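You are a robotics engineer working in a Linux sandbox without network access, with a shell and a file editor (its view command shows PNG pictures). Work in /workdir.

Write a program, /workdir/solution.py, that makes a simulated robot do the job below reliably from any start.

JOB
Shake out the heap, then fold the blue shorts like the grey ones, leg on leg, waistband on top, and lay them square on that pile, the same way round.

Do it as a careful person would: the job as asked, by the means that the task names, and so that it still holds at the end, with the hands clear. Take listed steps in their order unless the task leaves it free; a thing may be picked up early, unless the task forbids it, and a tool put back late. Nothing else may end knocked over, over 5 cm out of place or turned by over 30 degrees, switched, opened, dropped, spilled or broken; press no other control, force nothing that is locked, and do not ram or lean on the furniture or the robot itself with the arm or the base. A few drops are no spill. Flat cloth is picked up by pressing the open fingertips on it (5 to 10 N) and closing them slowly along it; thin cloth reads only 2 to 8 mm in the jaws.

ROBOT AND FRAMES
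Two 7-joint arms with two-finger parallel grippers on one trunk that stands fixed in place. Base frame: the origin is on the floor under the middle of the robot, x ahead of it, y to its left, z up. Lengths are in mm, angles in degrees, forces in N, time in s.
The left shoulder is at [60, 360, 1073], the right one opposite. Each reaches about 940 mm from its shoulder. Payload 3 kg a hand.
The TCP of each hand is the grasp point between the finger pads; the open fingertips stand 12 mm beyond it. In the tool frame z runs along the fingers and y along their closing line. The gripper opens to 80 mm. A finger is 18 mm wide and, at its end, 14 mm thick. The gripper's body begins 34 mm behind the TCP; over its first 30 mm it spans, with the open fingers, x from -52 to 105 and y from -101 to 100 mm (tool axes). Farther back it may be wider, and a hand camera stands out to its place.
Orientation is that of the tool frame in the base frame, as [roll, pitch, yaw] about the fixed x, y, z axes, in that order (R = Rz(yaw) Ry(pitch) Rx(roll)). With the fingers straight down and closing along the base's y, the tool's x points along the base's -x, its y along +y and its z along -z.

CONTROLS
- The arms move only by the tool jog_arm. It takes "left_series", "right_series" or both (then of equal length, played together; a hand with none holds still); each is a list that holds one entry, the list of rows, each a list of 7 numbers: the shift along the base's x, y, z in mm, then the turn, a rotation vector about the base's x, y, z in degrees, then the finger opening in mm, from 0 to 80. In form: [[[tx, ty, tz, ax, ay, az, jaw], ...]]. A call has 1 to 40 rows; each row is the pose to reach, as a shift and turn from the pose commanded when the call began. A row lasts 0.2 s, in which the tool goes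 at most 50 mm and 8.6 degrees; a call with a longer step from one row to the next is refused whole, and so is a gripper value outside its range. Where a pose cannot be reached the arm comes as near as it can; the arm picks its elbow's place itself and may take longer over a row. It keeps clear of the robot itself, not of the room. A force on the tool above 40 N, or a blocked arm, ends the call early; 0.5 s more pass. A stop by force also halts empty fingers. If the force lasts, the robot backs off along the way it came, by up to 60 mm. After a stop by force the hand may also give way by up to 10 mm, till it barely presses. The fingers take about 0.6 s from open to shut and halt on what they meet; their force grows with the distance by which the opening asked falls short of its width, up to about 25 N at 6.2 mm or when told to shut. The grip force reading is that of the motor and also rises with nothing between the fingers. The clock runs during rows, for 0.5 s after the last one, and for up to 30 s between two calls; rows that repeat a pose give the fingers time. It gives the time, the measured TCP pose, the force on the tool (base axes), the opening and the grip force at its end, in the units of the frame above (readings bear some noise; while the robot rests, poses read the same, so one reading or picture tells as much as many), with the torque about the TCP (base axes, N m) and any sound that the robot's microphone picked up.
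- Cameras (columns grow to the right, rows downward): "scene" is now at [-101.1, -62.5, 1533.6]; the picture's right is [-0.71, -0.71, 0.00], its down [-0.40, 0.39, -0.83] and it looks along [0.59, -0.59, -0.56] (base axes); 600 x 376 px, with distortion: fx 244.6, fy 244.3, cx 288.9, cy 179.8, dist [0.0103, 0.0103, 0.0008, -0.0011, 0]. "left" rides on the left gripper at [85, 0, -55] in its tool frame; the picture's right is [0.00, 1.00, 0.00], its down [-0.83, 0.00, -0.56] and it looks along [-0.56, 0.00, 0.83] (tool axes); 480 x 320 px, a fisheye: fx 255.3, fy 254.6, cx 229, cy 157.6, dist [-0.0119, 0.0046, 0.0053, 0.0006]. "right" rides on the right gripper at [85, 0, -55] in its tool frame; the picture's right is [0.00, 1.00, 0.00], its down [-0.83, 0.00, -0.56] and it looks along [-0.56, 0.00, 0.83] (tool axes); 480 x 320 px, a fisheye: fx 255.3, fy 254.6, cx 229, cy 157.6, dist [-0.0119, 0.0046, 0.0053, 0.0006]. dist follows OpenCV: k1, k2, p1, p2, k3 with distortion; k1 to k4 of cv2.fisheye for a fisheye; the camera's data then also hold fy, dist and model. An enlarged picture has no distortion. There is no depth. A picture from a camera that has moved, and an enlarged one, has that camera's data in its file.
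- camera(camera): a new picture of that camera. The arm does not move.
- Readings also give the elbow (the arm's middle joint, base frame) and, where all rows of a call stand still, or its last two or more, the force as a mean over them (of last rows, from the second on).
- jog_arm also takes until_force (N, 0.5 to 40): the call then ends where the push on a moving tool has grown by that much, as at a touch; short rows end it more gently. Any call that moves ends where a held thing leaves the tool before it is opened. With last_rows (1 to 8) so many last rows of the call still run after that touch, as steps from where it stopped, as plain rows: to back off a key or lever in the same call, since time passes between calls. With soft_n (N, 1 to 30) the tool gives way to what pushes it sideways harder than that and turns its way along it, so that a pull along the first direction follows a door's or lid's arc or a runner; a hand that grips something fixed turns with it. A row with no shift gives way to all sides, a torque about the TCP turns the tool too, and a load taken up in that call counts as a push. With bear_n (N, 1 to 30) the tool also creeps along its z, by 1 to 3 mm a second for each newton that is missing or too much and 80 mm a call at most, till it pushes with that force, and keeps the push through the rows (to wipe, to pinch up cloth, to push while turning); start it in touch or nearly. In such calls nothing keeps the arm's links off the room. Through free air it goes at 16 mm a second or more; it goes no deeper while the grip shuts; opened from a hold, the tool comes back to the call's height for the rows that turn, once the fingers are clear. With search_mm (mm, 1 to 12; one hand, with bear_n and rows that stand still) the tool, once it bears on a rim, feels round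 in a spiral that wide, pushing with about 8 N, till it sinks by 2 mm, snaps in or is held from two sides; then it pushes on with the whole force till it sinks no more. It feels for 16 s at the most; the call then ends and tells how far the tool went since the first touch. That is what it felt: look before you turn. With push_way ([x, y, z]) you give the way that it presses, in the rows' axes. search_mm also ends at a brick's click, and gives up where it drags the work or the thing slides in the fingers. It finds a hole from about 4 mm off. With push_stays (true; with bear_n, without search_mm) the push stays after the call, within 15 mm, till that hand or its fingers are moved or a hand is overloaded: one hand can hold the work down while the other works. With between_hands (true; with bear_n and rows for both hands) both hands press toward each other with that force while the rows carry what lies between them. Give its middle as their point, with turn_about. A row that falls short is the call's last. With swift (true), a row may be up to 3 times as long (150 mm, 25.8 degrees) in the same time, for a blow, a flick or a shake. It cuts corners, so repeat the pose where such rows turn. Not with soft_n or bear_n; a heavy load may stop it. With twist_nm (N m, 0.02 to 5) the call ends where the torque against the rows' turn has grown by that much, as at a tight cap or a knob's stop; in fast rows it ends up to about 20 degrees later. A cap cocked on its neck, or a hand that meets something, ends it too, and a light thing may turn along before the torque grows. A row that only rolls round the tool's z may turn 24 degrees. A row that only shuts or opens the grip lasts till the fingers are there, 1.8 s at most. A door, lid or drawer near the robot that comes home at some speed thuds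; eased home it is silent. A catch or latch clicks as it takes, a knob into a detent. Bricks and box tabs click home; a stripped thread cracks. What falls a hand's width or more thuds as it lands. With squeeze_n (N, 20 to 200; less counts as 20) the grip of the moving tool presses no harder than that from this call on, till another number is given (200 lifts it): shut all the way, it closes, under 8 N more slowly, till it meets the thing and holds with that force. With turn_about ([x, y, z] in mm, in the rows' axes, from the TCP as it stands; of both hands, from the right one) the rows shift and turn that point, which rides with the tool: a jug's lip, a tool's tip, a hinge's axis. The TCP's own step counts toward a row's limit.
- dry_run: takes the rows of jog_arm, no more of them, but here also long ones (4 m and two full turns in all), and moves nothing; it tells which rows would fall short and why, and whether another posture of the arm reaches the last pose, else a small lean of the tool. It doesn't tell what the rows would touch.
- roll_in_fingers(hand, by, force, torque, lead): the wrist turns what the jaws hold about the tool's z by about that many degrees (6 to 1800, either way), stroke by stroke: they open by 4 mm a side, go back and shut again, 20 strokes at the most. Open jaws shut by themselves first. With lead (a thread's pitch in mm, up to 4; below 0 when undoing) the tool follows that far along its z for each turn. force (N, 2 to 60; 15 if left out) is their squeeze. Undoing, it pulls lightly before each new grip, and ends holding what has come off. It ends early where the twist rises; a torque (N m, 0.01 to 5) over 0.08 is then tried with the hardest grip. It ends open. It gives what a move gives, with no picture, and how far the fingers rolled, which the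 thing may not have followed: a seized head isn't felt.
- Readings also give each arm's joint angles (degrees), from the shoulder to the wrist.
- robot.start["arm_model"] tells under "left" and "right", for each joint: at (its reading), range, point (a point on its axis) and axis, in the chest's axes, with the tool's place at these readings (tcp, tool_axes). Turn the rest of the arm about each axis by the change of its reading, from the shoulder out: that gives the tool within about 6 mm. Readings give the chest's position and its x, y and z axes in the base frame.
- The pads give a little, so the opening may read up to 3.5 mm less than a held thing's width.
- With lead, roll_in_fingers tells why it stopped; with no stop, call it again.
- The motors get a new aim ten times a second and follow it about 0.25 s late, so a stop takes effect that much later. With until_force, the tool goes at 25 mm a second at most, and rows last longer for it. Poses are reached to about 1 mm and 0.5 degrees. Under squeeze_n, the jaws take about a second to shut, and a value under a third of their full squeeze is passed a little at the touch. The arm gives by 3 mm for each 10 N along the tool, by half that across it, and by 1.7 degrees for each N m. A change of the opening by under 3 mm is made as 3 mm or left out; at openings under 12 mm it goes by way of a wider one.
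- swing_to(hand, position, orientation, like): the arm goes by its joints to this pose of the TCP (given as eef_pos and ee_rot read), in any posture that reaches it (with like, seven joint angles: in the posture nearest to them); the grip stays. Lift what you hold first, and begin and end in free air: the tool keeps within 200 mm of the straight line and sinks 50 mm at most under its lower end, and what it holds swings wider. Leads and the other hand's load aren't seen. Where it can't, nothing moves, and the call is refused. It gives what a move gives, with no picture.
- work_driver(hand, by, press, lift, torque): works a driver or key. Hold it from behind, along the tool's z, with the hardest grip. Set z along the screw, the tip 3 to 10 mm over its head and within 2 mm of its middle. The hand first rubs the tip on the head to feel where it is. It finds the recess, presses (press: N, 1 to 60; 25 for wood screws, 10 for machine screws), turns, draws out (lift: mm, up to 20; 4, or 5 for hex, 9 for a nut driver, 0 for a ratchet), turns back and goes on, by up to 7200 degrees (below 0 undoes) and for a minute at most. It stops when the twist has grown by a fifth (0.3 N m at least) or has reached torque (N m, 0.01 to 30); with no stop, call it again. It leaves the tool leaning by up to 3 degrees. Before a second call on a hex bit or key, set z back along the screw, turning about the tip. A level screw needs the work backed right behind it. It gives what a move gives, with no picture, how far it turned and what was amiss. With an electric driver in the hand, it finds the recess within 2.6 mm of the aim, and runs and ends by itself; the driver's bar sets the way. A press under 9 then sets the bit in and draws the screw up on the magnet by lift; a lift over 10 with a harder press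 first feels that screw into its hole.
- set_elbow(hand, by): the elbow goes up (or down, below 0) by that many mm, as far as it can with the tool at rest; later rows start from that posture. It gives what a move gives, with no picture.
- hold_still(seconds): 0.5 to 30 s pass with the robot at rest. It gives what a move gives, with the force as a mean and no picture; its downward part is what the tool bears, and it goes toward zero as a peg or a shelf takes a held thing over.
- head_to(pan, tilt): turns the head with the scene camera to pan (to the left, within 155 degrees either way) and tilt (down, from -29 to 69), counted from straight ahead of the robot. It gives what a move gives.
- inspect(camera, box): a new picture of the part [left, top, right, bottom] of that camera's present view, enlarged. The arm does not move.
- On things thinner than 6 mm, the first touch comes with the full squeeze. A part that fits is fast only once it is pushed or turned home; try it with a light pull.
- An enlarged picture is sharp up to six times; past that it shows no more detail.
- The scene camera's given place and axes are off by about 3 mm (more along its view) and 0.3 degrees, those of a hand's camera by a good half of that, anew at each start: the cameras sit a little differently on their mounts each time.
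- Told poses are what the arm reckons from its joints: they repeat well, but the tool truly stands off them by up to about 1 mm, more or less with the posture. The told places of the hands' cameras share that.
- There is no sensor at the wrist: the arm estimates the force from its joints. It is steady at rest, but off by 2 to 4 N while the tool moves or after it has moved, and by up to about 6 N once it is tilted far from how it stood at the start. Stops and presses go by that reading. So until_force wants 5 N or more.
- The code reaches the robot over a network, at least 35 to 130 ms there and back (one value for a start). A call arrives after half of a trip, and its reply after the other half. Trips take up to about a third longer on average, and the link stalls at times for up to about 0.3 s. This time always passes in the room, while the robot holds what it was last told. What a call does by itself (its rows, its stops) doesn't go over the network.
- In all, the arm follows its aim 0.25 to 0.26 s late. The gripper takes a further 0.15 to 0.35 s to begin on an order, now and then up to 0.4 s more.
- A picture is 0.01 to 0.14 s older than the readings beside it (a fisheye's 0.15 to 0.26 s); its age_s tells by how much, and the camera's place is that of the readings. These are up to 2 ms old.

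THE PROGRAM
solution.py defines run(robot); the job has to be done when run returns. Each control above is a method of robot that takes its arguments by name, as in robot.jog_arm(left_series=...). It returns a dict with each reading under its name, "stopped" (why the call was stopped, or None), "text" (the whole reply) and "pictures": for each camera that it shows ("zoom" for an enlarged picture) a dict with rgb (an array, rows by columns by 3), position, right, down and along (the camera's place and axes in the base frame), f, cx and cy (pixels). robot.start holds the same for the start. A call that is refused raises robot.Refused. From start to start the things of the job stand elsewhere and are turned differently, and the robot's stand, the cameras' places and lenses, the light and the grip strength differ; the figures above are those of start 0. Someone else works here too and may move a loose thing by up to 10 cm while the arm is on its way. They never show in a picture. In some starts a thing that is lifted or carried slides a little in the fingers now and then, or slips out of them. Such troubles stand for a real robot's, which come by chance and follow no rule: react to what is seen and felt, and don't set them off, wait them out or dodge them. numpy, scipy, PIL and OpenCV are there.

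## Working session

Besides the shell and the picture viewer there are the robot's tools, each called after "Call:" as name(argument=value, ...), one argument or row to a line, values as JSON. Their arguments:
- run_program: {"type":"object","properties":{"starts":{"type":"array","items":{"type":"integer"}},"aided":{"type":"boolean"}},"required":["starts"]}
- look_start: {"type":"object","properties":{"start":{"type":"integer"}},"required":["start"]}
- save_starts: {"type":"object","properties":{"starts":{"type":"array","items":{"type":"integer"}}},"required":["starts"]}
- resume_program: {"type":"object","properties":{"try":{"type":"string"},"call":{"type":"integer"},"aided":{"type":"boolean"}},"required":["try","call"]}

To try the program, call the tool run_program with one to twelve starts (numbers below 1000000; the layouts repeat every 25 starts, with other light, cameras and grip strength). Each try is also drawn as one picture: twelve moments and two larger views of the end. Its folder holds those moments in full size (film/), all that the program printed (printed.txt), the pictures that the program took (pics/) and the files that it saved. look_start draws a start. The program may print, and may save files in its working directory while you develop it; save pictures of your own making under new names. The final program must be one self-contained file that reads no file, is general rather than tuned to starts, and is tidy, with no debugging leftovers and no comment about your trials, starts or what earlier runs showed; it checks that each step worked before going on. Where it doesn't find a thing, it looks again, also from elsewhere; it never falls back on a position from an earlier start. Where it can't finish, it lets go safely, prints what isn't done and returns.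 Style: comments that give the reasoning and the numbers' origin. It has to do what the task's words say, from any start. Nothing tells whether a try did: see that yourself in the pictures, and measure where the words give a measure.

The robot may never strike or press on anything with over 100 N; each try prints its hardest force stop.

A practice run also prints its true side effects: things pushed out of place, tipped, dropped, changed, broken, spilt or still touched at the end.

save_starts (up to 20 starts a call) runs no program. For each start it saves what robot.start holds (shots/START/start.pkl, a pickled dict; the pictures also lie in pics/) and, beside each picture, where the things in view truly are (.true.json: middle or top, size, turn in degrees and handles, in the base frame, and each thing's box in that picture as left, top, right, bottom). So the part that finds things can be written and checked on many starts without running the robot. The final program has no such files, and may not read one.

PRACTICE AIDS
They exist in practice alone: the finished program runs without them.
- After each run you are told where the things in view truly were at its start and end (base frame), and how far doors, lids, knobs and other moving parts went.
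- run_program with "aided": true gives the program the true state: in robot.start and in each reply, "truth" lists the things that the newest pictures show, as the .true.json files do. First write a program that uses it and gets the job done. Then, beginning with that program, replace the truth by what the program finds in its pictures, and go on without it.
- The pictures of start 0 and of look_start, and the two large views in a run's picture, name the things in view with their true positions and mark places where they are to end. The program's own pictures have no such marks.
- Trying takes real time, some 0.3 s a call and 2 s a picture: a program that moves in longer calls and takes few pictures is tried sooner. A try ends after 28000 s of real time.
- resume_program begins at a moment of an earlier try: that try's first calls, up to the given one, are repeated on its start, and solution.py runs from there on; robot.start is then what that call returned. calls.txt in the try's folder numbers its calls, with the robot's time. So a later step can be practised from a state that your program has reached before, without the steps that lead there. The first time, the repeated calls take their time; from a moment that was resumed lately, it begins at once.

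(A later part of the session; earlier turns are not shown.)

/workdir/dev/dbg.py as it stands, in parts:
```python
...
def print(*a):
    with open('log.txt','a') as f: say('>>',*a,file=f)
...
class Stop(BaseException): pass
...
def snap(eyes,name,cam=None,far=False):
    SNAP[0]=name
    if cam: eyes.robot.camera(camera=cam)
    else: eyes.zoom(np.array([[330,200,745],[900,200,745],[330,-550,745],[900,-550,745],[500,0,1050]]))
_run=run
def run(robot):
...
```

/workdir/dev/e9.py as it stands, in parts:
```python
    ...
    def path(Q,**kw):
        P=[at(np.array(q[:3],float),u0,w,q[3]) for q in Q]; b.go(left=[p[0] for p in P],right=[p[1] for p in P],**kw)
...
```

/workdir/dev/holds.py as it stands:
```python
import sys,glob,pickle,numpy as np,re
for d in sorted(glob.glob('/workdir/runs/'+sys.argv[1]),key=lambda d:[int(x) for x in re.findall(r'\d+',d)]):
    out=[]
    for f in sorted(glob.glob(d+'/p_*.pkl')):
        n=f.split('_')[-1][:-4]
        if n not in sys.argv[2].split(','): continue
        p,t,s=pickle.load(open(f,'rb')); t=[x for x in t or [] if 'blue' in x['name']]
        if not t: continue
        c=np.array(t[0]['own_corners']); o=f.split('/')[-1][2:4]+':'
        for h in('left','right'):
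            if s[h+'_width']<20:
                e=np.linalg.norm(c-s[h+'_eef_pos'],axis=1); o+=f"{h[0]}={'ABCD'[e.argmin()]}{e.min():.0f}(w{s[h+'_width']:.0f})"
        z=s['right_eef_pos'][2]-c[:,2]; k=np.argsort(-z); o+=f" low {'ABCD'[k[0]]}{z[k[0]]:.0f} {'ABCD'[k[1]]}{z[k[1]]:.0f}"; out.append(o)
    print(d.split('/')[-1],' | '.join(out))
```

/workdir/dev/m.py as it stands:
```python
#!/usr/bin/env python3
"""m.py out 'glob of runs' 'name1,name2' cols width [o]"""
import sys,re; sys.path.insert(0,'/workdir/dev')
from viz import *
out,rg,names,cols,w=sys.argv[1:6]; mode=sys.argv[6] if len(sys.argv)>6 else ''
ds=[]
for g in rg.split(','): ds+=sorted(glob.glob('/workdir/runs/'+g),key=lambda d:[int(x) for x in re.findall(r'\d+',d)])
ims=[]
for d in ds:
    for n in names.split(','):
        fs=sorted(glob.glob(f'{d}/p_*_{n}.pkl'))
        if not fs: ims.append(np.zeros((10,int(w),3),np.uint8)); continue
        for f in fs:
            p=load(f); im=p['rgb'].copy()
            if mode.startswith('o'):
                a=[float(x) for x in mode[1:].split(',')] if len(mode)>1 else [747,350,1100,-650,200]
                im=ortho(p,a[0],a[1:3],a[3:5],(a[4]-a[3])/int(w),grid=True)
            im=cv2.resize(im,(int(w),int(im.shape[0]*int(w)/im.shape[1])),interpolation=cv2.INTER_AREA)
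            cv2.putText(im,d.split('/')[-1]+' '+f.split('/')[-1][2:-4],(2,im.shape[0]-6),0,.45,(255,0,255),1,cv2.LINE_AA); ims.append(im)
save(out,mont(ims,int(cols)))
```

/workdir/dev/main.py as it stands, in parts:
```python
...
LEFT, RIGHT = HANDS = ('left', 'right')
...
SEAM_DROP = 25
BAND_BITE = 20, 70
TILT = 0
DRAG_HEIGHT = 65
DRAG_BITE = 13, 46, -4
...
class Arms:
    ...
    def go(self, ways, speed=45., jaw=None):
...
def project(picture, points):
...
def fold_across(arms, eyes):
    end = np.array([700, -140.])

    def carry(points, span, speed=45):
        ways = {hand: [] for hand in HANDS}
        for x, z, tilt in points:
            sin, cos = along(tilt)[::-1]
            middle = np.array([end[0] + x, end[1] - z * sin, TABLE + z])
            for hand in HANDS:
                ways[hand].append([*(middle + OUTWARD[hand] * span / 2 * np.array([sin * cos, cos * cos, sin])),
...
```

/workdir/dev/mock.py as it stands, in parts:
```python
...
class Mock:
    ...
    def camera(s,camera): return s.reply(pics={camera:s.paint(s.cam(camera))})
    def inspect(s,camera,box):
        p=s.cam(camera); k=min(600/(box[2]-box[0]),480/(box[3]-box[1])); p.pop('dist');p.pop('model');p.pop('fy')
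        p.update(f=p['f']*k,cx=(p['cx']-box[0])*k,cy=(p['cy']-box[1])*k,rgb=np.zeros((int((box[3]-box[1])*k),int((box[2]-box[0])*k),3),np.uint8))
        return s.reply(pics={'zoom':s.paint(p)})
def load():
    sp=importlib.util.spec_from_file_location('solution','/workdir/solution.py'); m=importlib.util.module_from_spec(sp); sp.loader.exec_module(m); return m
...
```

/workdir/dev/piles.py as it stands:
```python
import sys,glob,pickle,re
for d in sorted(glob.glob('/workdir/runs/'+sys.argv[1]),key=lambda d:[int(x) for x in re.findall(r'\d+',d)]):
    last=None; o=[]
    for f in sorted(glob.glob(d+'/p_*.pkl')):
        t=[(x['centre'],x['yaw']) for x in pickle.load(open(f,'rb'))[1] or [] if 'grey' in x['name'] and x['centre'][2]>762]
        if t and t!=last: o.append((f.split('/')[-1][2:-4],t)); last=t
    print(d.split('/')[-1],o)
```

```bash
cd /workdir; python3 - <<'E'
d=open('dev/dbg.py').read()
d=d.replace("    if cam: eyes.robot.camera(camera=cam)","""    if cam==LEFT: eyes.robot.inspect(camera=cam,box=[129,90,329,230])
    elif cam: eyes.robot.camera(camera=cam)""")
d=d.replace("_run=run","""def watch(arms):
    arms.go({LEFT:[720,90,980,-98,0,32]})
_run=run""")
open('dev/dbg.py','w').write(d)
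E
cat > dev/v19.py <<'E'
def variant(k):
    k%=12
    return dict(SEAM_DROP=[62,76][k%2],TILT=[0,8,15][k%3],BAND_BITE=[(18,64),(15,56)][k//2%2],DRAG_HEIGHT=[65,110][k//6],DRAG_BITE=[(13,46,-4),(20,60,-9)][(k//3+k)%2])
def gate(tag,m,t):
    if tag=='take_heap' and t>70: raise Stop('restart')
    if tag in('hold_by_hems','hang_and_trail') and t>150: raise Stop('slow')
E
cat dev/main.py dev/dbg.py dev/v19.py > solution.py; rm -f /tmp/mock/*; python3 dev/mock.py 0 1 2; grep "fold_across\|DragL\|dragL" /tmp/mock/log.txt | cut -c1-150 | tail -18;  python3 - <<'E'
import sys; sys.path.insert(0,'dev'); from viz import *
p=load(sorted(glob.glob('/tmp/mock/p_*dragL.pkl'))[0]); print(p['position'],p['along'],project(p,[[620,-700,777],[620,-860,777],[600,-400,745]]),p['rgb'].shape)
E
```

```text
  MOCK unreachable right [ 570.   50. 1490.] [ 39.  26.   0.  27.  -0.  96. -51.] 3
  MOCK body low left [ 683. -134.  757.] 748
t 219.8 ['on the pile: off by [4.2 4.9 0.1], edges out by [-4. -4.  5.  5.]']
total 219.80000000000004 102
  MOCK unreachable right [ 570.   50. 1490.] [ 39.  26.   0.  27.  -0.  96. -51.] 3
  MOCK body low left [ 683. -134.  757.] 748
t 223.6 ['on the pile: off by [4.2 4.9 0.1], edges out by [-4. -4.  5.  5.]', 'on the pile: off by [4.5 5.  0.1], edges out by [-5. -6.  4.  4.]']
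total 223.60000000000002 105
  MOCK unreachable right [ 570.   50. 1490.] [ 39.  26.   0.  27.  -0.  96. -51.] 3
  MOCK body low left [ 686. -134.  761.] 748
  MOCK body low left [ 686. -134.  757.] 744
  MOCK unreachable left [ 558. -207. 1323.] [ 39.  42.  17.  27.   2.  90. -56.] 4
t 223.4 ['on the pile: off by [4.2 4.9 0.1], edges out by [-4. -4.  5.  5.]', 'on the pile: off by [4.5 5.  0.1], edges out by [-5. -6.  4.  4.]', 'on the pile: off by [4.5 4.5 0.1], edges out by [-5. -4.  6.  3.]']
total 223.4 103
97   PIC 20 dragL ([[430, 70, 746], [430, -480, 746], [750, -360, 746], [750, 0, 746]], 'neck', [450, -210, 746], 'open', 0.5, 'top', 760)
99   PIC 21 dragL ([[430, 70, 746], [430, -480, 746], [750, -360, 746], [750, 0, 746]], 'neck', [450, -210, 746], 'open', 0.5, 'top', 760)
101   PIC 22 dragL ([[430, 70, 746], [430, -480, 746], [750, -360, 746], [750, 0, 746]], 'neck', [450, -210, 746], 'open', 0.5, 'top', 760)
70 159.2 fold_across go l:[656, -134, 872] F[0, 0, 0] w4.0 r:[656, -272, 872] F[0, 0, 0] w4.0 
72 162.2 fold_across go l:[520, -73, 1270] F[0, 0, 0] w4.0 r:[520, -207, 1270] F[0, 0, 0] w4.0 
73 163.6 fold_across tighten l:[520, -63, 1270] F[0, 0, 0] w4.0 r:[520, -217, 1270] F[0, 0, 0] w4.0 
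74 164.4 fold_across tighten l:[520, -66, 1270] F[0, 0, 0] w4.0 r:[520, -214, 1270] F[0, 0, 0] w4.0 
75 166.2 fold_across go l:[538, -207, 1289] F[0, 0, 0] w4.0 r:[502, -345, 1251] F[0, 0, 0] w4.0 
76 168.4 fold_across shake l:[538, -207, 1289] F[0, 0, 0] w4.0 r:[502, -345, 1251] F[0, 0, 0] w4.0 
77 171.0 fold_across go l:[788, -202, 1269] F[0, 0, 0] w4.0 r:[752, -340, 1231] F[0, 0, 0] w4.0 
79 176.4 fold_across go l:[365, -66, 995] F[0, 0, 0] w4.0 r:[365, -214, 995] F[0, 0, 0] w4.0 
82 180.8 fold_across go l:[700, -66, 773] F[0, 0, 0] w4.0 r:[700, -214, 773] F[0, 0, 0] w4.0 
83 181.6 fold_across release l:[700, -66, 773] F[0, 0, 0] w50.0 r:[700, -214, 773] F[0, 0, 0] w50.0 
84 183.2 fold_across release l:[720, -66, 863] F[0, 0, 0] w50.0 r:[720, -214, 863] F[0, 0, 0] w50.0 
85 186.4 fold_across park l:[480, 280, 1000] F[0, 0, 0] w80.0 
95   PIC 19 dragL ([[430, 70, 746], [430, -480, 746], [750, -360, 746], [750, 0, 746]], 'neck', [450, -210, 746], 'open', 0.5, 'top', 760)
97   PIC 20 dragL ([[430, 70, 746], [430, -480, 746], [750, -360, 746], [750, 0, 746]], 'neck', [450, -210, 746], 'open', 0.5, 'top', 760)
99   PIC 21 dragL ([[430, 70, 746], [430, -480, 746], [750, -360, 746], [750, 0, 746]], 'neck', [450, -210, 746], 'open', 0.5, 'top', 760)
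[734.08844398 190.24448773 981.59950783] [-0.12730871 -0.90584853 -0.40393454] [[309.25588978 351.43495034]
 [324.24191187 377.63874189]
 [240.08598783 234.99278206]] (420, 600, 3)
```

```bash
cd /workdir; sed -i 's/end = np.array(\[700, -140.\])/end = np.array([700, -90.])/' dev/main.py; sed -i 's/box=\[129,90,329,230\]/box=[140,135,330,255]/' dev/dbg.py; cat dev/main.py dev/dbg.py dev/v19.py > solution.py; rm -f /tmp/mock/*; python3 dev/mock.py 2
```

```text
  MOCK unreachable right [ 570.   50. 1490.] [ 39.  26.   0.  27.  -0.  96. -51.] 3
  MOCK body low left [ 686. -134.  761.] 748
  MOCK body low left [ 686. -134.  757.] 744
  MOCK unreachable left [ 558. -157. 1323.] [ 35.  40.  19.  27.   2. 100. -57.] 5
t 223.4 ['on the pile: off by [4.5 4.5 0.1], edges out by [-5. -4.  6.  3.]']
total 223.4 103
```

Call:
run_program(
  starts=[12,13,14,15,16,17,18,19,20,21,22,23],
  aided=true,
)

```text
start 12: the program ran to its end; ended at 151 s after 57 calls; force stops 1, the hardest at 40 N; side effects: wash shorts is still touched; picture: runs/019_start12/film.png
truly, at the start (base frame, mm): blue shorts middle [632.0, -355.0, 778.0], its own corners (two of the hem, then the upper outer ends) [[583.0, -344.0, 746.0], [589.0, -461.0, 746.0], [697.0, -476.0, 748.0], [724.0, -326.0, 748.0]], the middle of its top edge [652.0, -431.0, 746.0], 18% lying open; folded grey shorts middle [612.0, -820.0, 769.0], turned -89.0 degrees
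truly, at the end (base frame, mm): blue shorts middle [472.0, -231.0, 992.0], its own corners (two of the hem, then the upper outer ends) [[477.0, 41.0, 1229.0], [466.0, -416.0, 1219.0], [545.0, -419.0, 791.0], [478.0, -59.0, 777.0]], the middle of its top edge [481.0, -245.0, 767.0], 18% lying open
t 150.6 ['STOP slow']

start 13: the program ran to its end; ended at 249 s after 105 calls; force stops 0; side effects: none; picture: runs/019_start13/film.png
truly, at the start (base frame, mm): blue shorts middle [632.0, -355.0, 778.0], its own corners (two of the hem, then the upper outer ends) [[583.0, -344.0, 746.0], [589.0, -461.0, 746.0], [697.0, -476.0, 748.0], [724.0, -326.0, 748.0]], the middle of its top edge [652.0, -431.0, 746.0], 18% lying open
truly, at the end (base frame, mm): blue shorts middle [620.0, -824.0, 794.0], its own corners (two of the hem, then the upper outer ends) [[662.0, -921.0, 778.0], [647.0, -718.0, 786.0], [746.0, -919.0, 796.0], [735.0, -842.0, 779.0]], the middle of its top edge [787.0, -756.0, 785.0], 28% lying open; folded grey shorts middle [625.0, -870.0, 769.0], turned -92.0 degrees; folded grey shorts middle [619.0, -866.0, 753.0], turned -95.0 degrees
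t 248.9 ['on the pile: off by [ 10.6  -1.8 -10.4], edges out by [ 8. -4. 25.']

start 14: the program ran to its end; ended at 240 s after 105 calls; force stops 0; side effects: none; picture: runs/019_start14/film.png
truly, at the start (base frame, mm): blue shorts middle [632.0, -355.0, 778.0], its own corners (two of the hem, then the upper outer ends) [[583.0, -344.0, 746.0], [589.0, -461.0, 746.0], [697.0, -476.0, 748.0], [724.0, -326.0, 748.0]], the middle of its top edge [652.0, -431.0, 746.0], 18% lying open
truly, at the end (base frame, mm): blue shorts middle [597.0, -724.0, 780.0], its own corners (two of the hem, then the upper outer ends) [[635.0, -922.0, 780.0], [621.0, -705.0, 758.0], [738.0, -734.0, 794.0], [719.0, -699.0, 751.0]], the middle of its top edge [669.0, -566.0, 757.0], 31% lying open; folded grey shorts middle [591.0, -862.0, 769.0], turned -90.0 degrees; folded grey shorts middle [586.0, -868.0, 753.0], turned -92.0 degrees
t 240.2 ['on the pile: off by [ 33.4 134.2   4.4], edges out by [-26. -20.']

start 15: the program ran to its end; ended at 237 s after 102 calls; force stops 0; side effects: none; picture: runs/019_start15/film.png
truly, at the start (base frame, mm): blue shorts middle [632.0, -355.0, 778.0], its own corners (two of the hem, then the upper outer ends) [[583.0, -344.0, 746.0], [589.0, -461.0, 746.0], [697.0, -476.0, 748.0], [724.0, -326.0, 748.0]], the middle of its top edge [652.0, -431.0, 746.0], 18% lying open; folded grey shorts middle [603.0, -800.0, 769.0], turned -87.0 degrees; folded grey shorts middle [598.0, -806.0, 753.0], turned -90.0 degrees
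truly, at the end (base frame, mm): blue shorts middle [587.0, -664.0, 778.0], its own corners (two of the hem, then the upper outer ends) [[610.0, -843.0, 778.0], [586.0, -642.0, 747.0], [701.0, -695.0, 816.0], [745.0, -635.0, 775.0]], the middle of its top edge [675.0, -535.0, 753.0], 33% lying open; folded grey shorts middle [603.0, -800.0, 769.0], turned -87.0 degrees; folded grey shorts middle [598.0, -807.0, 753.0], turned -90.0 degrees
t 236.9 ['on the pile: off by [ 11.  132.8  20.4], edges out by [  1.  -8.  1']

start 16: the program ran to its end; ended at 160 s after 65 calls; force stops 0; side effects: none; picture: runs/019_start16/film.png
truly, at the start (base frame, mm): blue shorts middle [632.0, -355.0, 778.0], its own corners (two of the hem, then the upper outer ends) [[583.0, -344.0, 746.0], [589.0, -461.0, 746.0], [697.0, -476.0, 748.0], [724.0, -326.0, 748.0]], the middle of its top edge [652.0, -431.0, 746.0], 18% lying open; folded grey shorts middle [603.0, -739.0, 769.0], turned -91.0 degrees; folded grey shorts middle [598.0, -745.0, 753.0], turned -94.0 degrees
truly, at the end (base frame, mm): blue shorts middle [546.0, -173.0, 754.0], its own corners (two of the hem, then the upper outer ends) [[615.0, -389.0, 753.0], [610.0, 111.0, 757.0], [669.0, -278.0, 781.0], [682.0, -286.0, 753.0]], the middle of its top edge [689.0, -116.0, 763.0], 42% lying open; folded grey shorts middle [603.0, -739.0, 769.0], turned -91.0 degrees; folded grey shorts middle [598.0, -745.0, 753.0], turned -94.0 degrees
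t 160.1 ['trouble: the folded waistband is 281 mm wide', 'STOP restart']

start 17: the program ran to its end; ended at 180 s after 71 calls; force stops 0; side effects: none; picture: runs/019_start17/film.png
truly, at the start (base frame, mm): blue shorts middle [632.0, -355.0, 778.0], its own corners (two of the hem, then the upper outer ends) [[583.0, -344.0, 746.0], [589.0, -461.0, 746.0], [697.0, -476.0, 748.0], [724.0, -326.0, 748.0]], the middle of its top edge [652.0, -431.0, 746.0], 18% lying open; folded grey shorts middle [669.0, -692.0, 769.0], turned -79.0 degrees; folded grey shorts middle [665.0, -699.0, 753.0], turned -82.0 degrees
truly, at the end (base frame, mm): blue shorts middle [651.0, -170.0, 775.0], its own corners (two of the hem, then the upper outer ends) [[652.0, -81.0, 746.0], [585.0, -134.0, 747.0], [739.0, -282.0, 747.0], [761.0, -232.0, 747.0]], the middle of its top edge [752.0, -130.0, 755.0], 18% lying open; folded grey shorts middle [669.0, -692.0, 769.0], turned -79.0 degrees; folded grey shorts middle [665.0, -699.0, 753.0], turned -82.0 degrees
t 179.7 ["trouble: the cloth at [ 691. -146.] is out of the left hand's reach", 'STOP restart']

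start 18: the program ran to its end; ended at 246 s after 102 calls; force stops 0; side effects: none; picture: runs/019_start18/film.png
truly, at the start (base frame, mm): blue shorts middle [632.0, -355.0, 778.0], its own corners (two of the hem, then the upper outer ends) [[583.0, -344.0, 746.0], [589.0, -461.0, 746.0], [697.0, -476.0, 748.0], [724.0, -326.0, 748.0]], the middle of its top edge [652.0, -431.0, 746.0], 18% lying open
truly, at the end (base frame, mm): blue shorts middle [578.0, -714.0, 786.0], its own corners (two of the hem, then the upper outer ends) [[534.0, -444.0, 746.0], [646.0, -684.0, 779.0], [727.0, -823.0, 800.0], [526.0, -752.0, 822.0]], the middle of its top edge [663.0, -644.0, 793.0], 38% lying open; folded grey shorts middle [601.0, -745.0, 769.0], turned -88.0 degrees; folded grey shorts middle [595.0, -751.0, 753.0], turned -91.0 degrees
t 246.0 ['on the pile: off by [ -1.9 -52.9   4.4], edges out by [ 14.  32.']

start 19: the program ran to its end; ended at 151 s after 59 calls; force stops 0; side effects: wash shorts is still touched; picture: runs/019_start19/film.png
truly, at the start (base frame, mm): blue shorts middle [632.0, -355.0, 778.0], its own corners (two of the hem, then the upper outer ends) [[583.0, -344.0, 746.0], [589.0, -461.0, 746.0], [697.0, -476.0, 748.0], [724.0, -326.0, 748.0]], the middle of its top edge [652.0, -431.0, 746.0], 18% lying open; folded grey shorts middle [576.0, -721.0, 769.0], turned -87.0 degrees; folded grey shorts middle [570.0, -728.0, 753.0], turned -90.0 degrees
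truly, at the end (base frame, mm): blue shorts middle [480.0, -231.0, 1032.0], its own corners (two of the hem, then the upper outer ends) [[468.0, 106.0, 1217.0], [477.0, -495.0, 1218.0], [441.0, -365.0, 814.0], [491.0, -110.0, 818.0]], the middle of its top edge [453.0, -221.0, 829.0], 20% lying open
t 150.8 ['STOP slow']

start 20: the program ran to its end; ended at 254 s after 105 calls; force stops 0; side effects: none; picture: runs/019_start20/film.png
truly, at the start (base frame, mm): blue shorts middle [632.0, -355.0, 778.0], its own corners (two of the hem, then the upper outer ends) [[583.0, -344.0, 746.0], [589.0, -461.0, 746.0], [697.0, -476.0, 748.0], [724.0, -326.0, 748.0]], the middle of its top edge [652.0, -431.0, 746.0], 18% lying open
truly, at the end (base frame, mm): blue shorts middle [693.0, -655.0, 794.0], its own corners (two of the hem, then the upper outer ends) [[719.0, -794.0, 778.0], [737.0, -611.0, 795.0], [794.0, -749.0, 808.0], [805.0, -734.0, 787.0]], the middle of its top edge [833.0, -577.0, 787.0], 24% lying open; folded grey shorts middle [689.0, -702.0, 769.0], turned -101.0 degrees; folded grey shorts middle [683.0, -707.0, 753.0], turned -103.0 degrees
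t 254.0 ['on the pile: off by [ 9.2 10.  -0.6], edges out by [-6. -1. -9. 21.']

start 21: the program ran to its end; ended at 178 s after 71 calls; force stops 0; side effects: none; picture: runs/019_start21/film.png
truly, at the start (base frame, mm): blue shorts middle [632.0, -355.0, 778.0], its own corners (two of the hem, then the upper outer ends) [[583.0, -344.0, 746.0], [589.0, -461.0, 746.0], [697.0, -476.0, 748.0], [724.0, -326.0, 748.0]], the middle of its top edge [652.0, -431.0, 746.0], 18% lying open; folded grey shorts middle [634.0, -696.0, 769.0], turned -87.0 degrees; folded grey shorts middle [629.0, -702.0, 753.0], turned -90.0 degrees
truly, at the end (base frame, mm): blue shorts middle [626.0, -156.0, 782.0], its own corners (two of the hem, then the upper outer ends) [[637.0, -232.0, 746.0], [566.0, -48.0, 746.0], [683.0, -84.0, 761.0], [641.0, -190.0, 824.0]], the middle of its top edge [657.0, -80.0, 803.0], 15% lying open; folded grey shorts middle [634.0, -696.0, 769.0], turned -87.0 degrees; folded grey shorts middle [629.0, -702.0, 753.0], turned -90.0 degrees
t 178.0 ["trouble: the cloth at [ 734. -135.] is out of the left hand's reach", 'STOP restart']

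start 22: the program ran to its end; ended at 186 s after 71 calls; force stops 0; side effects: none; picture: runs/019_start22/film.png
truly, at the start (base frame, mm): blue shorts middle [632.0, -355.0, 778.0], its own corners (two of the hem, then the upper outer ends) [[583.0, -344.0, 746.0], [589.0, -461.0, 746.0], [697.0, -476.0, 748.0], [724.0, -326.0, 748.0]], the middle of its top edge [652.0, -431.0, 746.0], 18% lying open
truly, at the end (base frame, mm): blue shorts middle [628.0, -182.0, 780.0], its own corners (two of the hem, then the upper outer ends) [[712.0, -216.0, 748.0], [647.0, -121.0, 746.0], [660.0, -239.0, 865.0], [670.0, -213.0, 839.0]], the middle of its top edge [678.0, -135.0, 825.0], 17% lying open; folded grey shorts middle [580.0, -844.0, 769.0], turned -86.0 degrees; folded grey shorts middle [575.0, -851.0, 753.0], turned -89.0 degrees
t 185.5 ["trouble: the cloth at [ 701. -143.] is out of the left hand's reach", 'STOP restart']

start 23: the program ran to its end; ended at 188 s after 71 calls; force stops 0; side effects: none; picture: runs/019_start23/film.png
truly, at the start (base frame, mm): blue shorts middle [632.0, -355.0, 778.0], its own corners (two of the hem, then the upper outer ends) [[583.0, -344.0, 746.0], [589.0, -461.0, 746.0], [697.0, -476.0, 748.0], [724.0, -326.0, 748.0]], the middle of its top edge [652.0, -431.0, 746.0], 18% lying open
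truly, at the end (base frame, mm): blue shorts middle [634.0, -189.0, 777.0], its own corners (two of the hem, then the upper outer ends) [[610.0, -276.0, 748.0], [575.0, -116.0, 746.0], [627.0, -303.0, 807.0], [651.0, -281.0, 772.0]], the middle of its top edge [744.0, -230.0, 752.0], 16% lying open; folded grey shorts middle [596.0, -839.0, 769.0], turned -91.0 degrees; folded grey shorts middle [591.0, -845.0, 753.0], turned -93.0 degrees
t 187.7 ["trouble: the cloth at [ 728. -158.] is out of the left hand's reach", 'STOP restart']
```

```bash
cd /workdir; python3 dev/holds.py '019*' hangandtrail,holdbyhems | cut -c1-420; for i in $(seq 12 23); do grep -h ">> " runs/019_start$i/log.txt | grep -v "hanging from\|heap at\|pile at" | cut -c1-130; done; python3 dev/piles.py '019*' | cut -c1-250; python3 dev/m.py v1.png '019_start1[345678],019_start2*' foldlegonleg,takefoldedband 5 400 o750,370,830,-480,180
```

```text
019_start12 04:r=B186(w5) low A448 D408 | 06:r=A32(w3) low B679 C659 | 08:l=C92(w5)r=A32(w3) low D279 B256 | 09:r=A33(w3) low B697 C665 | 11:r=B32(w4) low A682 D641
019_start13 04:r=B183(w5) low A451 D411 | 06:r=A26(w5) low B678 C652 | 08:l=B22(w4)r=A26(w5) low C407 D402
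019_start14 04:r=B187(w5) low A449 D412 | 06:r=A23(w4) low B650 C627 | 08:l=B25(w3)r=A22(w4) low C389 D384
019_start15 04:r=B186(w6) low A448 D406 | 06:r=A30(w4) low B668 C646 | 08:l=B21(w4)r=A30(w4) low C367 D363
019_start16 04:r=B186(w6) low A449 D408 | 06:r=A28(w4) low B653 C633 | 08:l=B10(w4)r=A27(w4) low D374 C373
019_start17 04:r=B184(w6) low A446 D407 | 06:r=A30(w4) low B660 C634 | 08:l=B32(w4)r=A30(w4) low C388 D377
019_start18 04:r=B186(w6) low A447 D406 | 06:r=A34(w4) low B649 C623 | 08:l=B37(w3)r=A37(w4) low C378 D356
019_start19 04:r=B184(w5) low A450 D416 | 06:r=D15(w5) low B618 A414 | 08:l=B19(w4)r=D15(w5) low A365 C266 | 09:r=D16(w5) low B630 A423 | 11:r=B15(w4) low A659 D636
019_start20 04:r=B188(w5) low A449 D409 | 06:r=A31(w4) low B664 C635 | 08:l=B26(w2)r=A32(w4) low C380 D374
019_start21 04:r=B188(w5) low A448 D411 | 06:r=A21(w4) low B661 C632 | 08:l=B15(w4)r=A21(w4) low C386 D369
019_start22 04:r=B190(w5) low A450 D412 | 06:r=A31(w4) low B656 C635 | 08:l=B24(w4)r=A31(w4) low C408 D396
019_start23 04:r=B190(w6) low A450 D413 | 06:r=A28(w4) low B668 C647 | 08:l=B20(w5)r=A28(w4) low C424 D418
>> variant 12 {'SEAM_DROP': 62, 'TILT': 0, 'BAND_BITE': (18, 64), 'DRAG_HEIGHT': 65, 'DRAG_BITE': (13, 46, -4)}
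>> two corners held: 621 mm apart, hanging 363 mm deep, 357 mm wide at the bottom, lowest 21 mm off the middle
>> STOP slow
>> variant 13 {'SEAM_DROP': 76, 'TILT': 8, 'BAND_BITE': (18, 64), 'DRAG_HEIGHT': 65, 'DRAG_BITE': (20, 60, -9)}
>> two corners held: 651 mm apart, hanging 504 mm deep, 330 mm wide at the bottom, lowest -32 mm off the middle
>> far corners [747. -14.] [ 749. -364.]: 350 mm apart
>> waistband held: 329 mm between the hands
>> waistband lies 355 mm wide at [687.  60.] [ 707. -294.]
>> folded waistband: 168 mm wide at [ 703. -134.] [ 707. -302.]
>> folded waistband held: 126 mm between the hands
>> folded shorts at [ 604.3 -120.3   -7.4], edges out by [21. -3.  0. -1.] (near, right, far, left)
>> on the pile: off by [ 10.6  -1.8 -10.4], edges out by [ 8. -4. 25. 36.]
>> variant 14 {'SEAM_DROP': 62, 'TILT': 15, 'BAND_BITE': (15, 56), 'DRAG_HEIGHT': 65, 'DRAG_BITE': (13, 46, -4)}
>> two corners held: 617 mm apart, hanging 495 mm deep, 324 mm wide at the bottom, lowest 36 mm off the middle
>> far corners [723.   0.] [ 727. -358.]: 358 mm apart
>> waistband held: 333 mm between the hands
>> waistband lies 368 mm wide at [697.  68.] [ 701. -300.]
>> folded waistband: 184 mm wide at [ 711. -120.] [ 709. -304.]
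>> folded waistband held: 141 mm between the hands
>> folded shorts at [ 597.4 -115.2    1. ], edges out by [-0.  1. -4.  8.] (near, right, far, left)
>> on the pile: off by [ 33.4 134.2   4.4], edges out by [-26. -20.   9. 138.]
>> variant 15 {'SEAM_DROP': 76, 'TILT': 0, 'BAND_BITE': (15, 56), 'DRAG_HEIGHT': 65, 'DRAG_BITE': (13, 46, -4)}
>> two corners held: 655 mm apart, hanging 519 mm deep, 324 mm wide at the bottom, lowest -177 mm off the middle
>> far corners [691.   4.] [ 709. -348.]: 352 mm apart
>> waistband held: 339 mm between the hands
>> waistband lies 370 mm wide at [689.  74.] [ 701. -296.]
>> folded waistband: 158 mm wide at [ 701. -116.] [ 705. -274.]
>> folded waistband held: 114 mm between the hands
>> folded shorts at [ 595.  -123.3   -1.3], edges out by [ 4. -0.  4.  3.] (near, right, far, left)
>> on the pile: off by [ 11.  132.8  20.4], edges out by [  1.  -8.  16. 137.]
>> variant 16 {'SEAM_DROP': 62, 'TILT': 8, 'BAND_BITE': (18, 64), 'DRAG_HEIGHT': 65, 'DRAG_BITE': (20, 60, -9)}
>> two corners held: 643 mm apart, hanging 501 mm deep, 321 mm wide at the bottom, lowest 28 mm off the middle
>> far corners [703.  -2.] [ 725. -368.]: 367 mm apart
>> waistband held: 345 mm between the hands
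>> waistband lies 368 mm wide at [699.  74.] [ 697. -294.]
>> folded waistband: 281 mm wide at [ 705. -118.] [ 621. -386.]
>> trouble: the folded waistband is 281 mm wide
>> STOP restart
>> variant 17 {'SEAM_DROP': 76, 'TILT': 15, 'BAND_BITE': (18, 64), 'DRAG_HEIGHT': 65, 'DRAG_BITE': (13, 46, -4)}
>> two corners held: 635 mm apart, hanging 480 mm deep, 330 mm wide at the bottom, lowest 80 mm off the middle
>> far corners [711.   4.] [ 735. -358.]: 363 mm apart
>> waistband held: 341 mm between the hands
>> waistband lies 374 mm wide at [697.  70.] [ 703. -304.]
>> folded waistband: 188 mm wide at [ 711. -130.] [ 687. -316.]
>> trouble: the cloth at [ 691. -146.] is out of the left hand's reach
>> STOP restart
>> variant 18 {'SEAM_DROP': 62, 'TILT': 0, 'BAND_BITE': (15, 56), 'DRAG_HEIGHT': 110, 'DRAG_BITE': (13, 46, -4)}
>> two corners held: 637 mm apart, hanging 486 mm deep, 324 mm wide at the bottom, lowest -191 mm off the middle
>> far corners [713. -26.] [ 707. -386.]: 360 mm apart
>> waistband held: 341 mm between the hands
>> waistband lies 366 mm wide at [697.  66.] [ 699. -300.]
>> folded waistband: 180 mm wide at [ 707. -132.] [ 711. -312.]
>> folded waistband held: 165 mm between the hands
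>> folded shorts at [592.9 -55.4 -16.7], edges out by [ 3. 22. 15. 62.] (near, right, far, left)
>> on the pile: off by [ -1.9 -52.9   4.4], edges out by [ 14.  32.   9. 144.]
>> variant 19 {'SEAM_DROP': 76, 'TILT': 8, 'BAND_BITE': (15, 56), 'DRAG_HEIGHT': 110, 'DRAG_BITE': (20, 60, -9)}
>> two corners held: 563 mm apart, hanging 321 mm deep, 207 mm wide at the bottom, lowest -183 mm off the middle
>> STOP slow
>> variant 20 {'SEAM_DROP': 62, 'TILT': 15, 'BAND_BITE': (18, 64), 'DRAG_HEIGHT': 110, 'DRAG_BITE': (13, 46, -4)}
>> two corners held: 677 mm apart, hanging 531 mm deep, 336 mm wide at the bottom, lowest 11 mm off the middle
>> far corners [697. -46.] [ 727. -406.]: 361 mm apart
>> waistband held: 348 mm between the hands
>> waistband lies 372 mm wide at [705.  76.] [ 705. -296.]
>> folded waistband: 174 mm wide at [ 707. -116.] [ 711. -290.]
>> folded waistband held: 127 mm between the hands
>> folded shorts at [ 5.993e+02 -1.336e+02  3.000e-01], edges out by [-1.  4. -9.  9.] (near, right, far, left)
>> on the pile: off by [ 9.2 10.  -0.6], edges out by [-6. -1. -9. 21.]
>> variant 21 {'SEAM_DROP': 76, 'TILT': 0, 'BAND_BITE': (18, 64), 'DRAG_HEIGHT': 110, 'DRAG_BITE': (13, 46, -4)}
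>> two corners held: 632 mm apart, hanging 531 mm deep, 354 mm wide at the bottom, lowest -231 mm off the middle
>> far corners [669. -12.] [ 669. -358.]: 346 mm apart
>> waistband held: 329 mm between the hands
>> waistband lies 380 mm wide at [703.  80.] [ 709. -300.]
>> folded waistband: 187 mm wide at [ 757. -124.] [ 693. -300.]
>> trouble: the cloth at [ 734. -135.] is out of the left hand's reach
>> STOP restart
>> variant 22 {'SEAM_DROP': 62, 'TILT': 8, 'BAND_BITE': (15, 56), 'DRAG_HEIGHT': 110, 'DRAG_BITE': (20, 60, -9)}
>> two corners held: 611 mm apart, hanging 525 mm deep, 339 mm wide at the bottom, lowest -98 mm off the middle
>> far corners [709.   4.] [ 711. -360.]: 364 mm apart
>> waistband held: 350 mm between the hands
>> waistband lies 372 mm wide at [703.  68.] [ 705. -304.]
>> folded waistband: 178 mm wide at [ 717. -126.] [ 705. -304.]
>> trouble: the cloth at [ 701. -143.] is out of the left hand's reach
>> STOP restart
>> variant 23 {'SEAM_DROP': 76, 'TILT': 15, 'BAND_BITE': (15, 56), 'DRAG_HEIGHT': 110, 'DRAG_BITE': (13, 46, -4)}
>> two corners held: 589 mm apart, hanging 513 mm deep, 387 mm wide at the bottom, lowest -55 mm off the middle
>> far corners [723.  30.] [ 739. -328.]: 358 mm apart
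>> waistband held: 340 mm between the hands
>> waistband lies 342 mm wide at [725.  32.] [ 741. -310.]
>> folded waistband: 162 mm wide at [ 743. -140.] [ 747. -302.]
>> trouble: the cloth at [ 728. -158.] is out of the left hand's reach
>> STOP restart
019_start12 [('01_run', [([612.0, -820.0, 769.0], -89.0)])]
019_start13 [('02_takeheap', [([625.0, -859.0, 769.0], -92.0)]), ('21_dragL', [([625.0, -870.0, 769.0], -92.0)])]
019_start14 [('02_takeheap', [([591.0, -862.0, 769.0], -90.0)])]
019_start15 [('01_run', [([603.0, -800.0, 769.0], -87.0)])]
019_start16 [('01_run', [([603.0, -739.0, 769.0], -91.0)])]
019_start17 [('01_run', [([669.0, -692.0, 769.0], -79.0)])]
019_start18 [('02_takeheap', [([601.0, -745.0, 769.0], -88.0)])]
019_start19 [('01_run', [([576.0, -721.0, 769.0], -87.0)])]
019_start20 [('02_takeheap', [([689.0, -702.0, 769.0], -101.0)])]
019_start21 [('01_run', [([634.0, -696.0, 769.0], -87.0)])]
019_start22 [('02_takeheap', [([580.0, -844.0, 769.0], -86.0)])]
019_start23 [('02_takeheap', [([596.0, -839.0, 769.0], -91.0)])]
```

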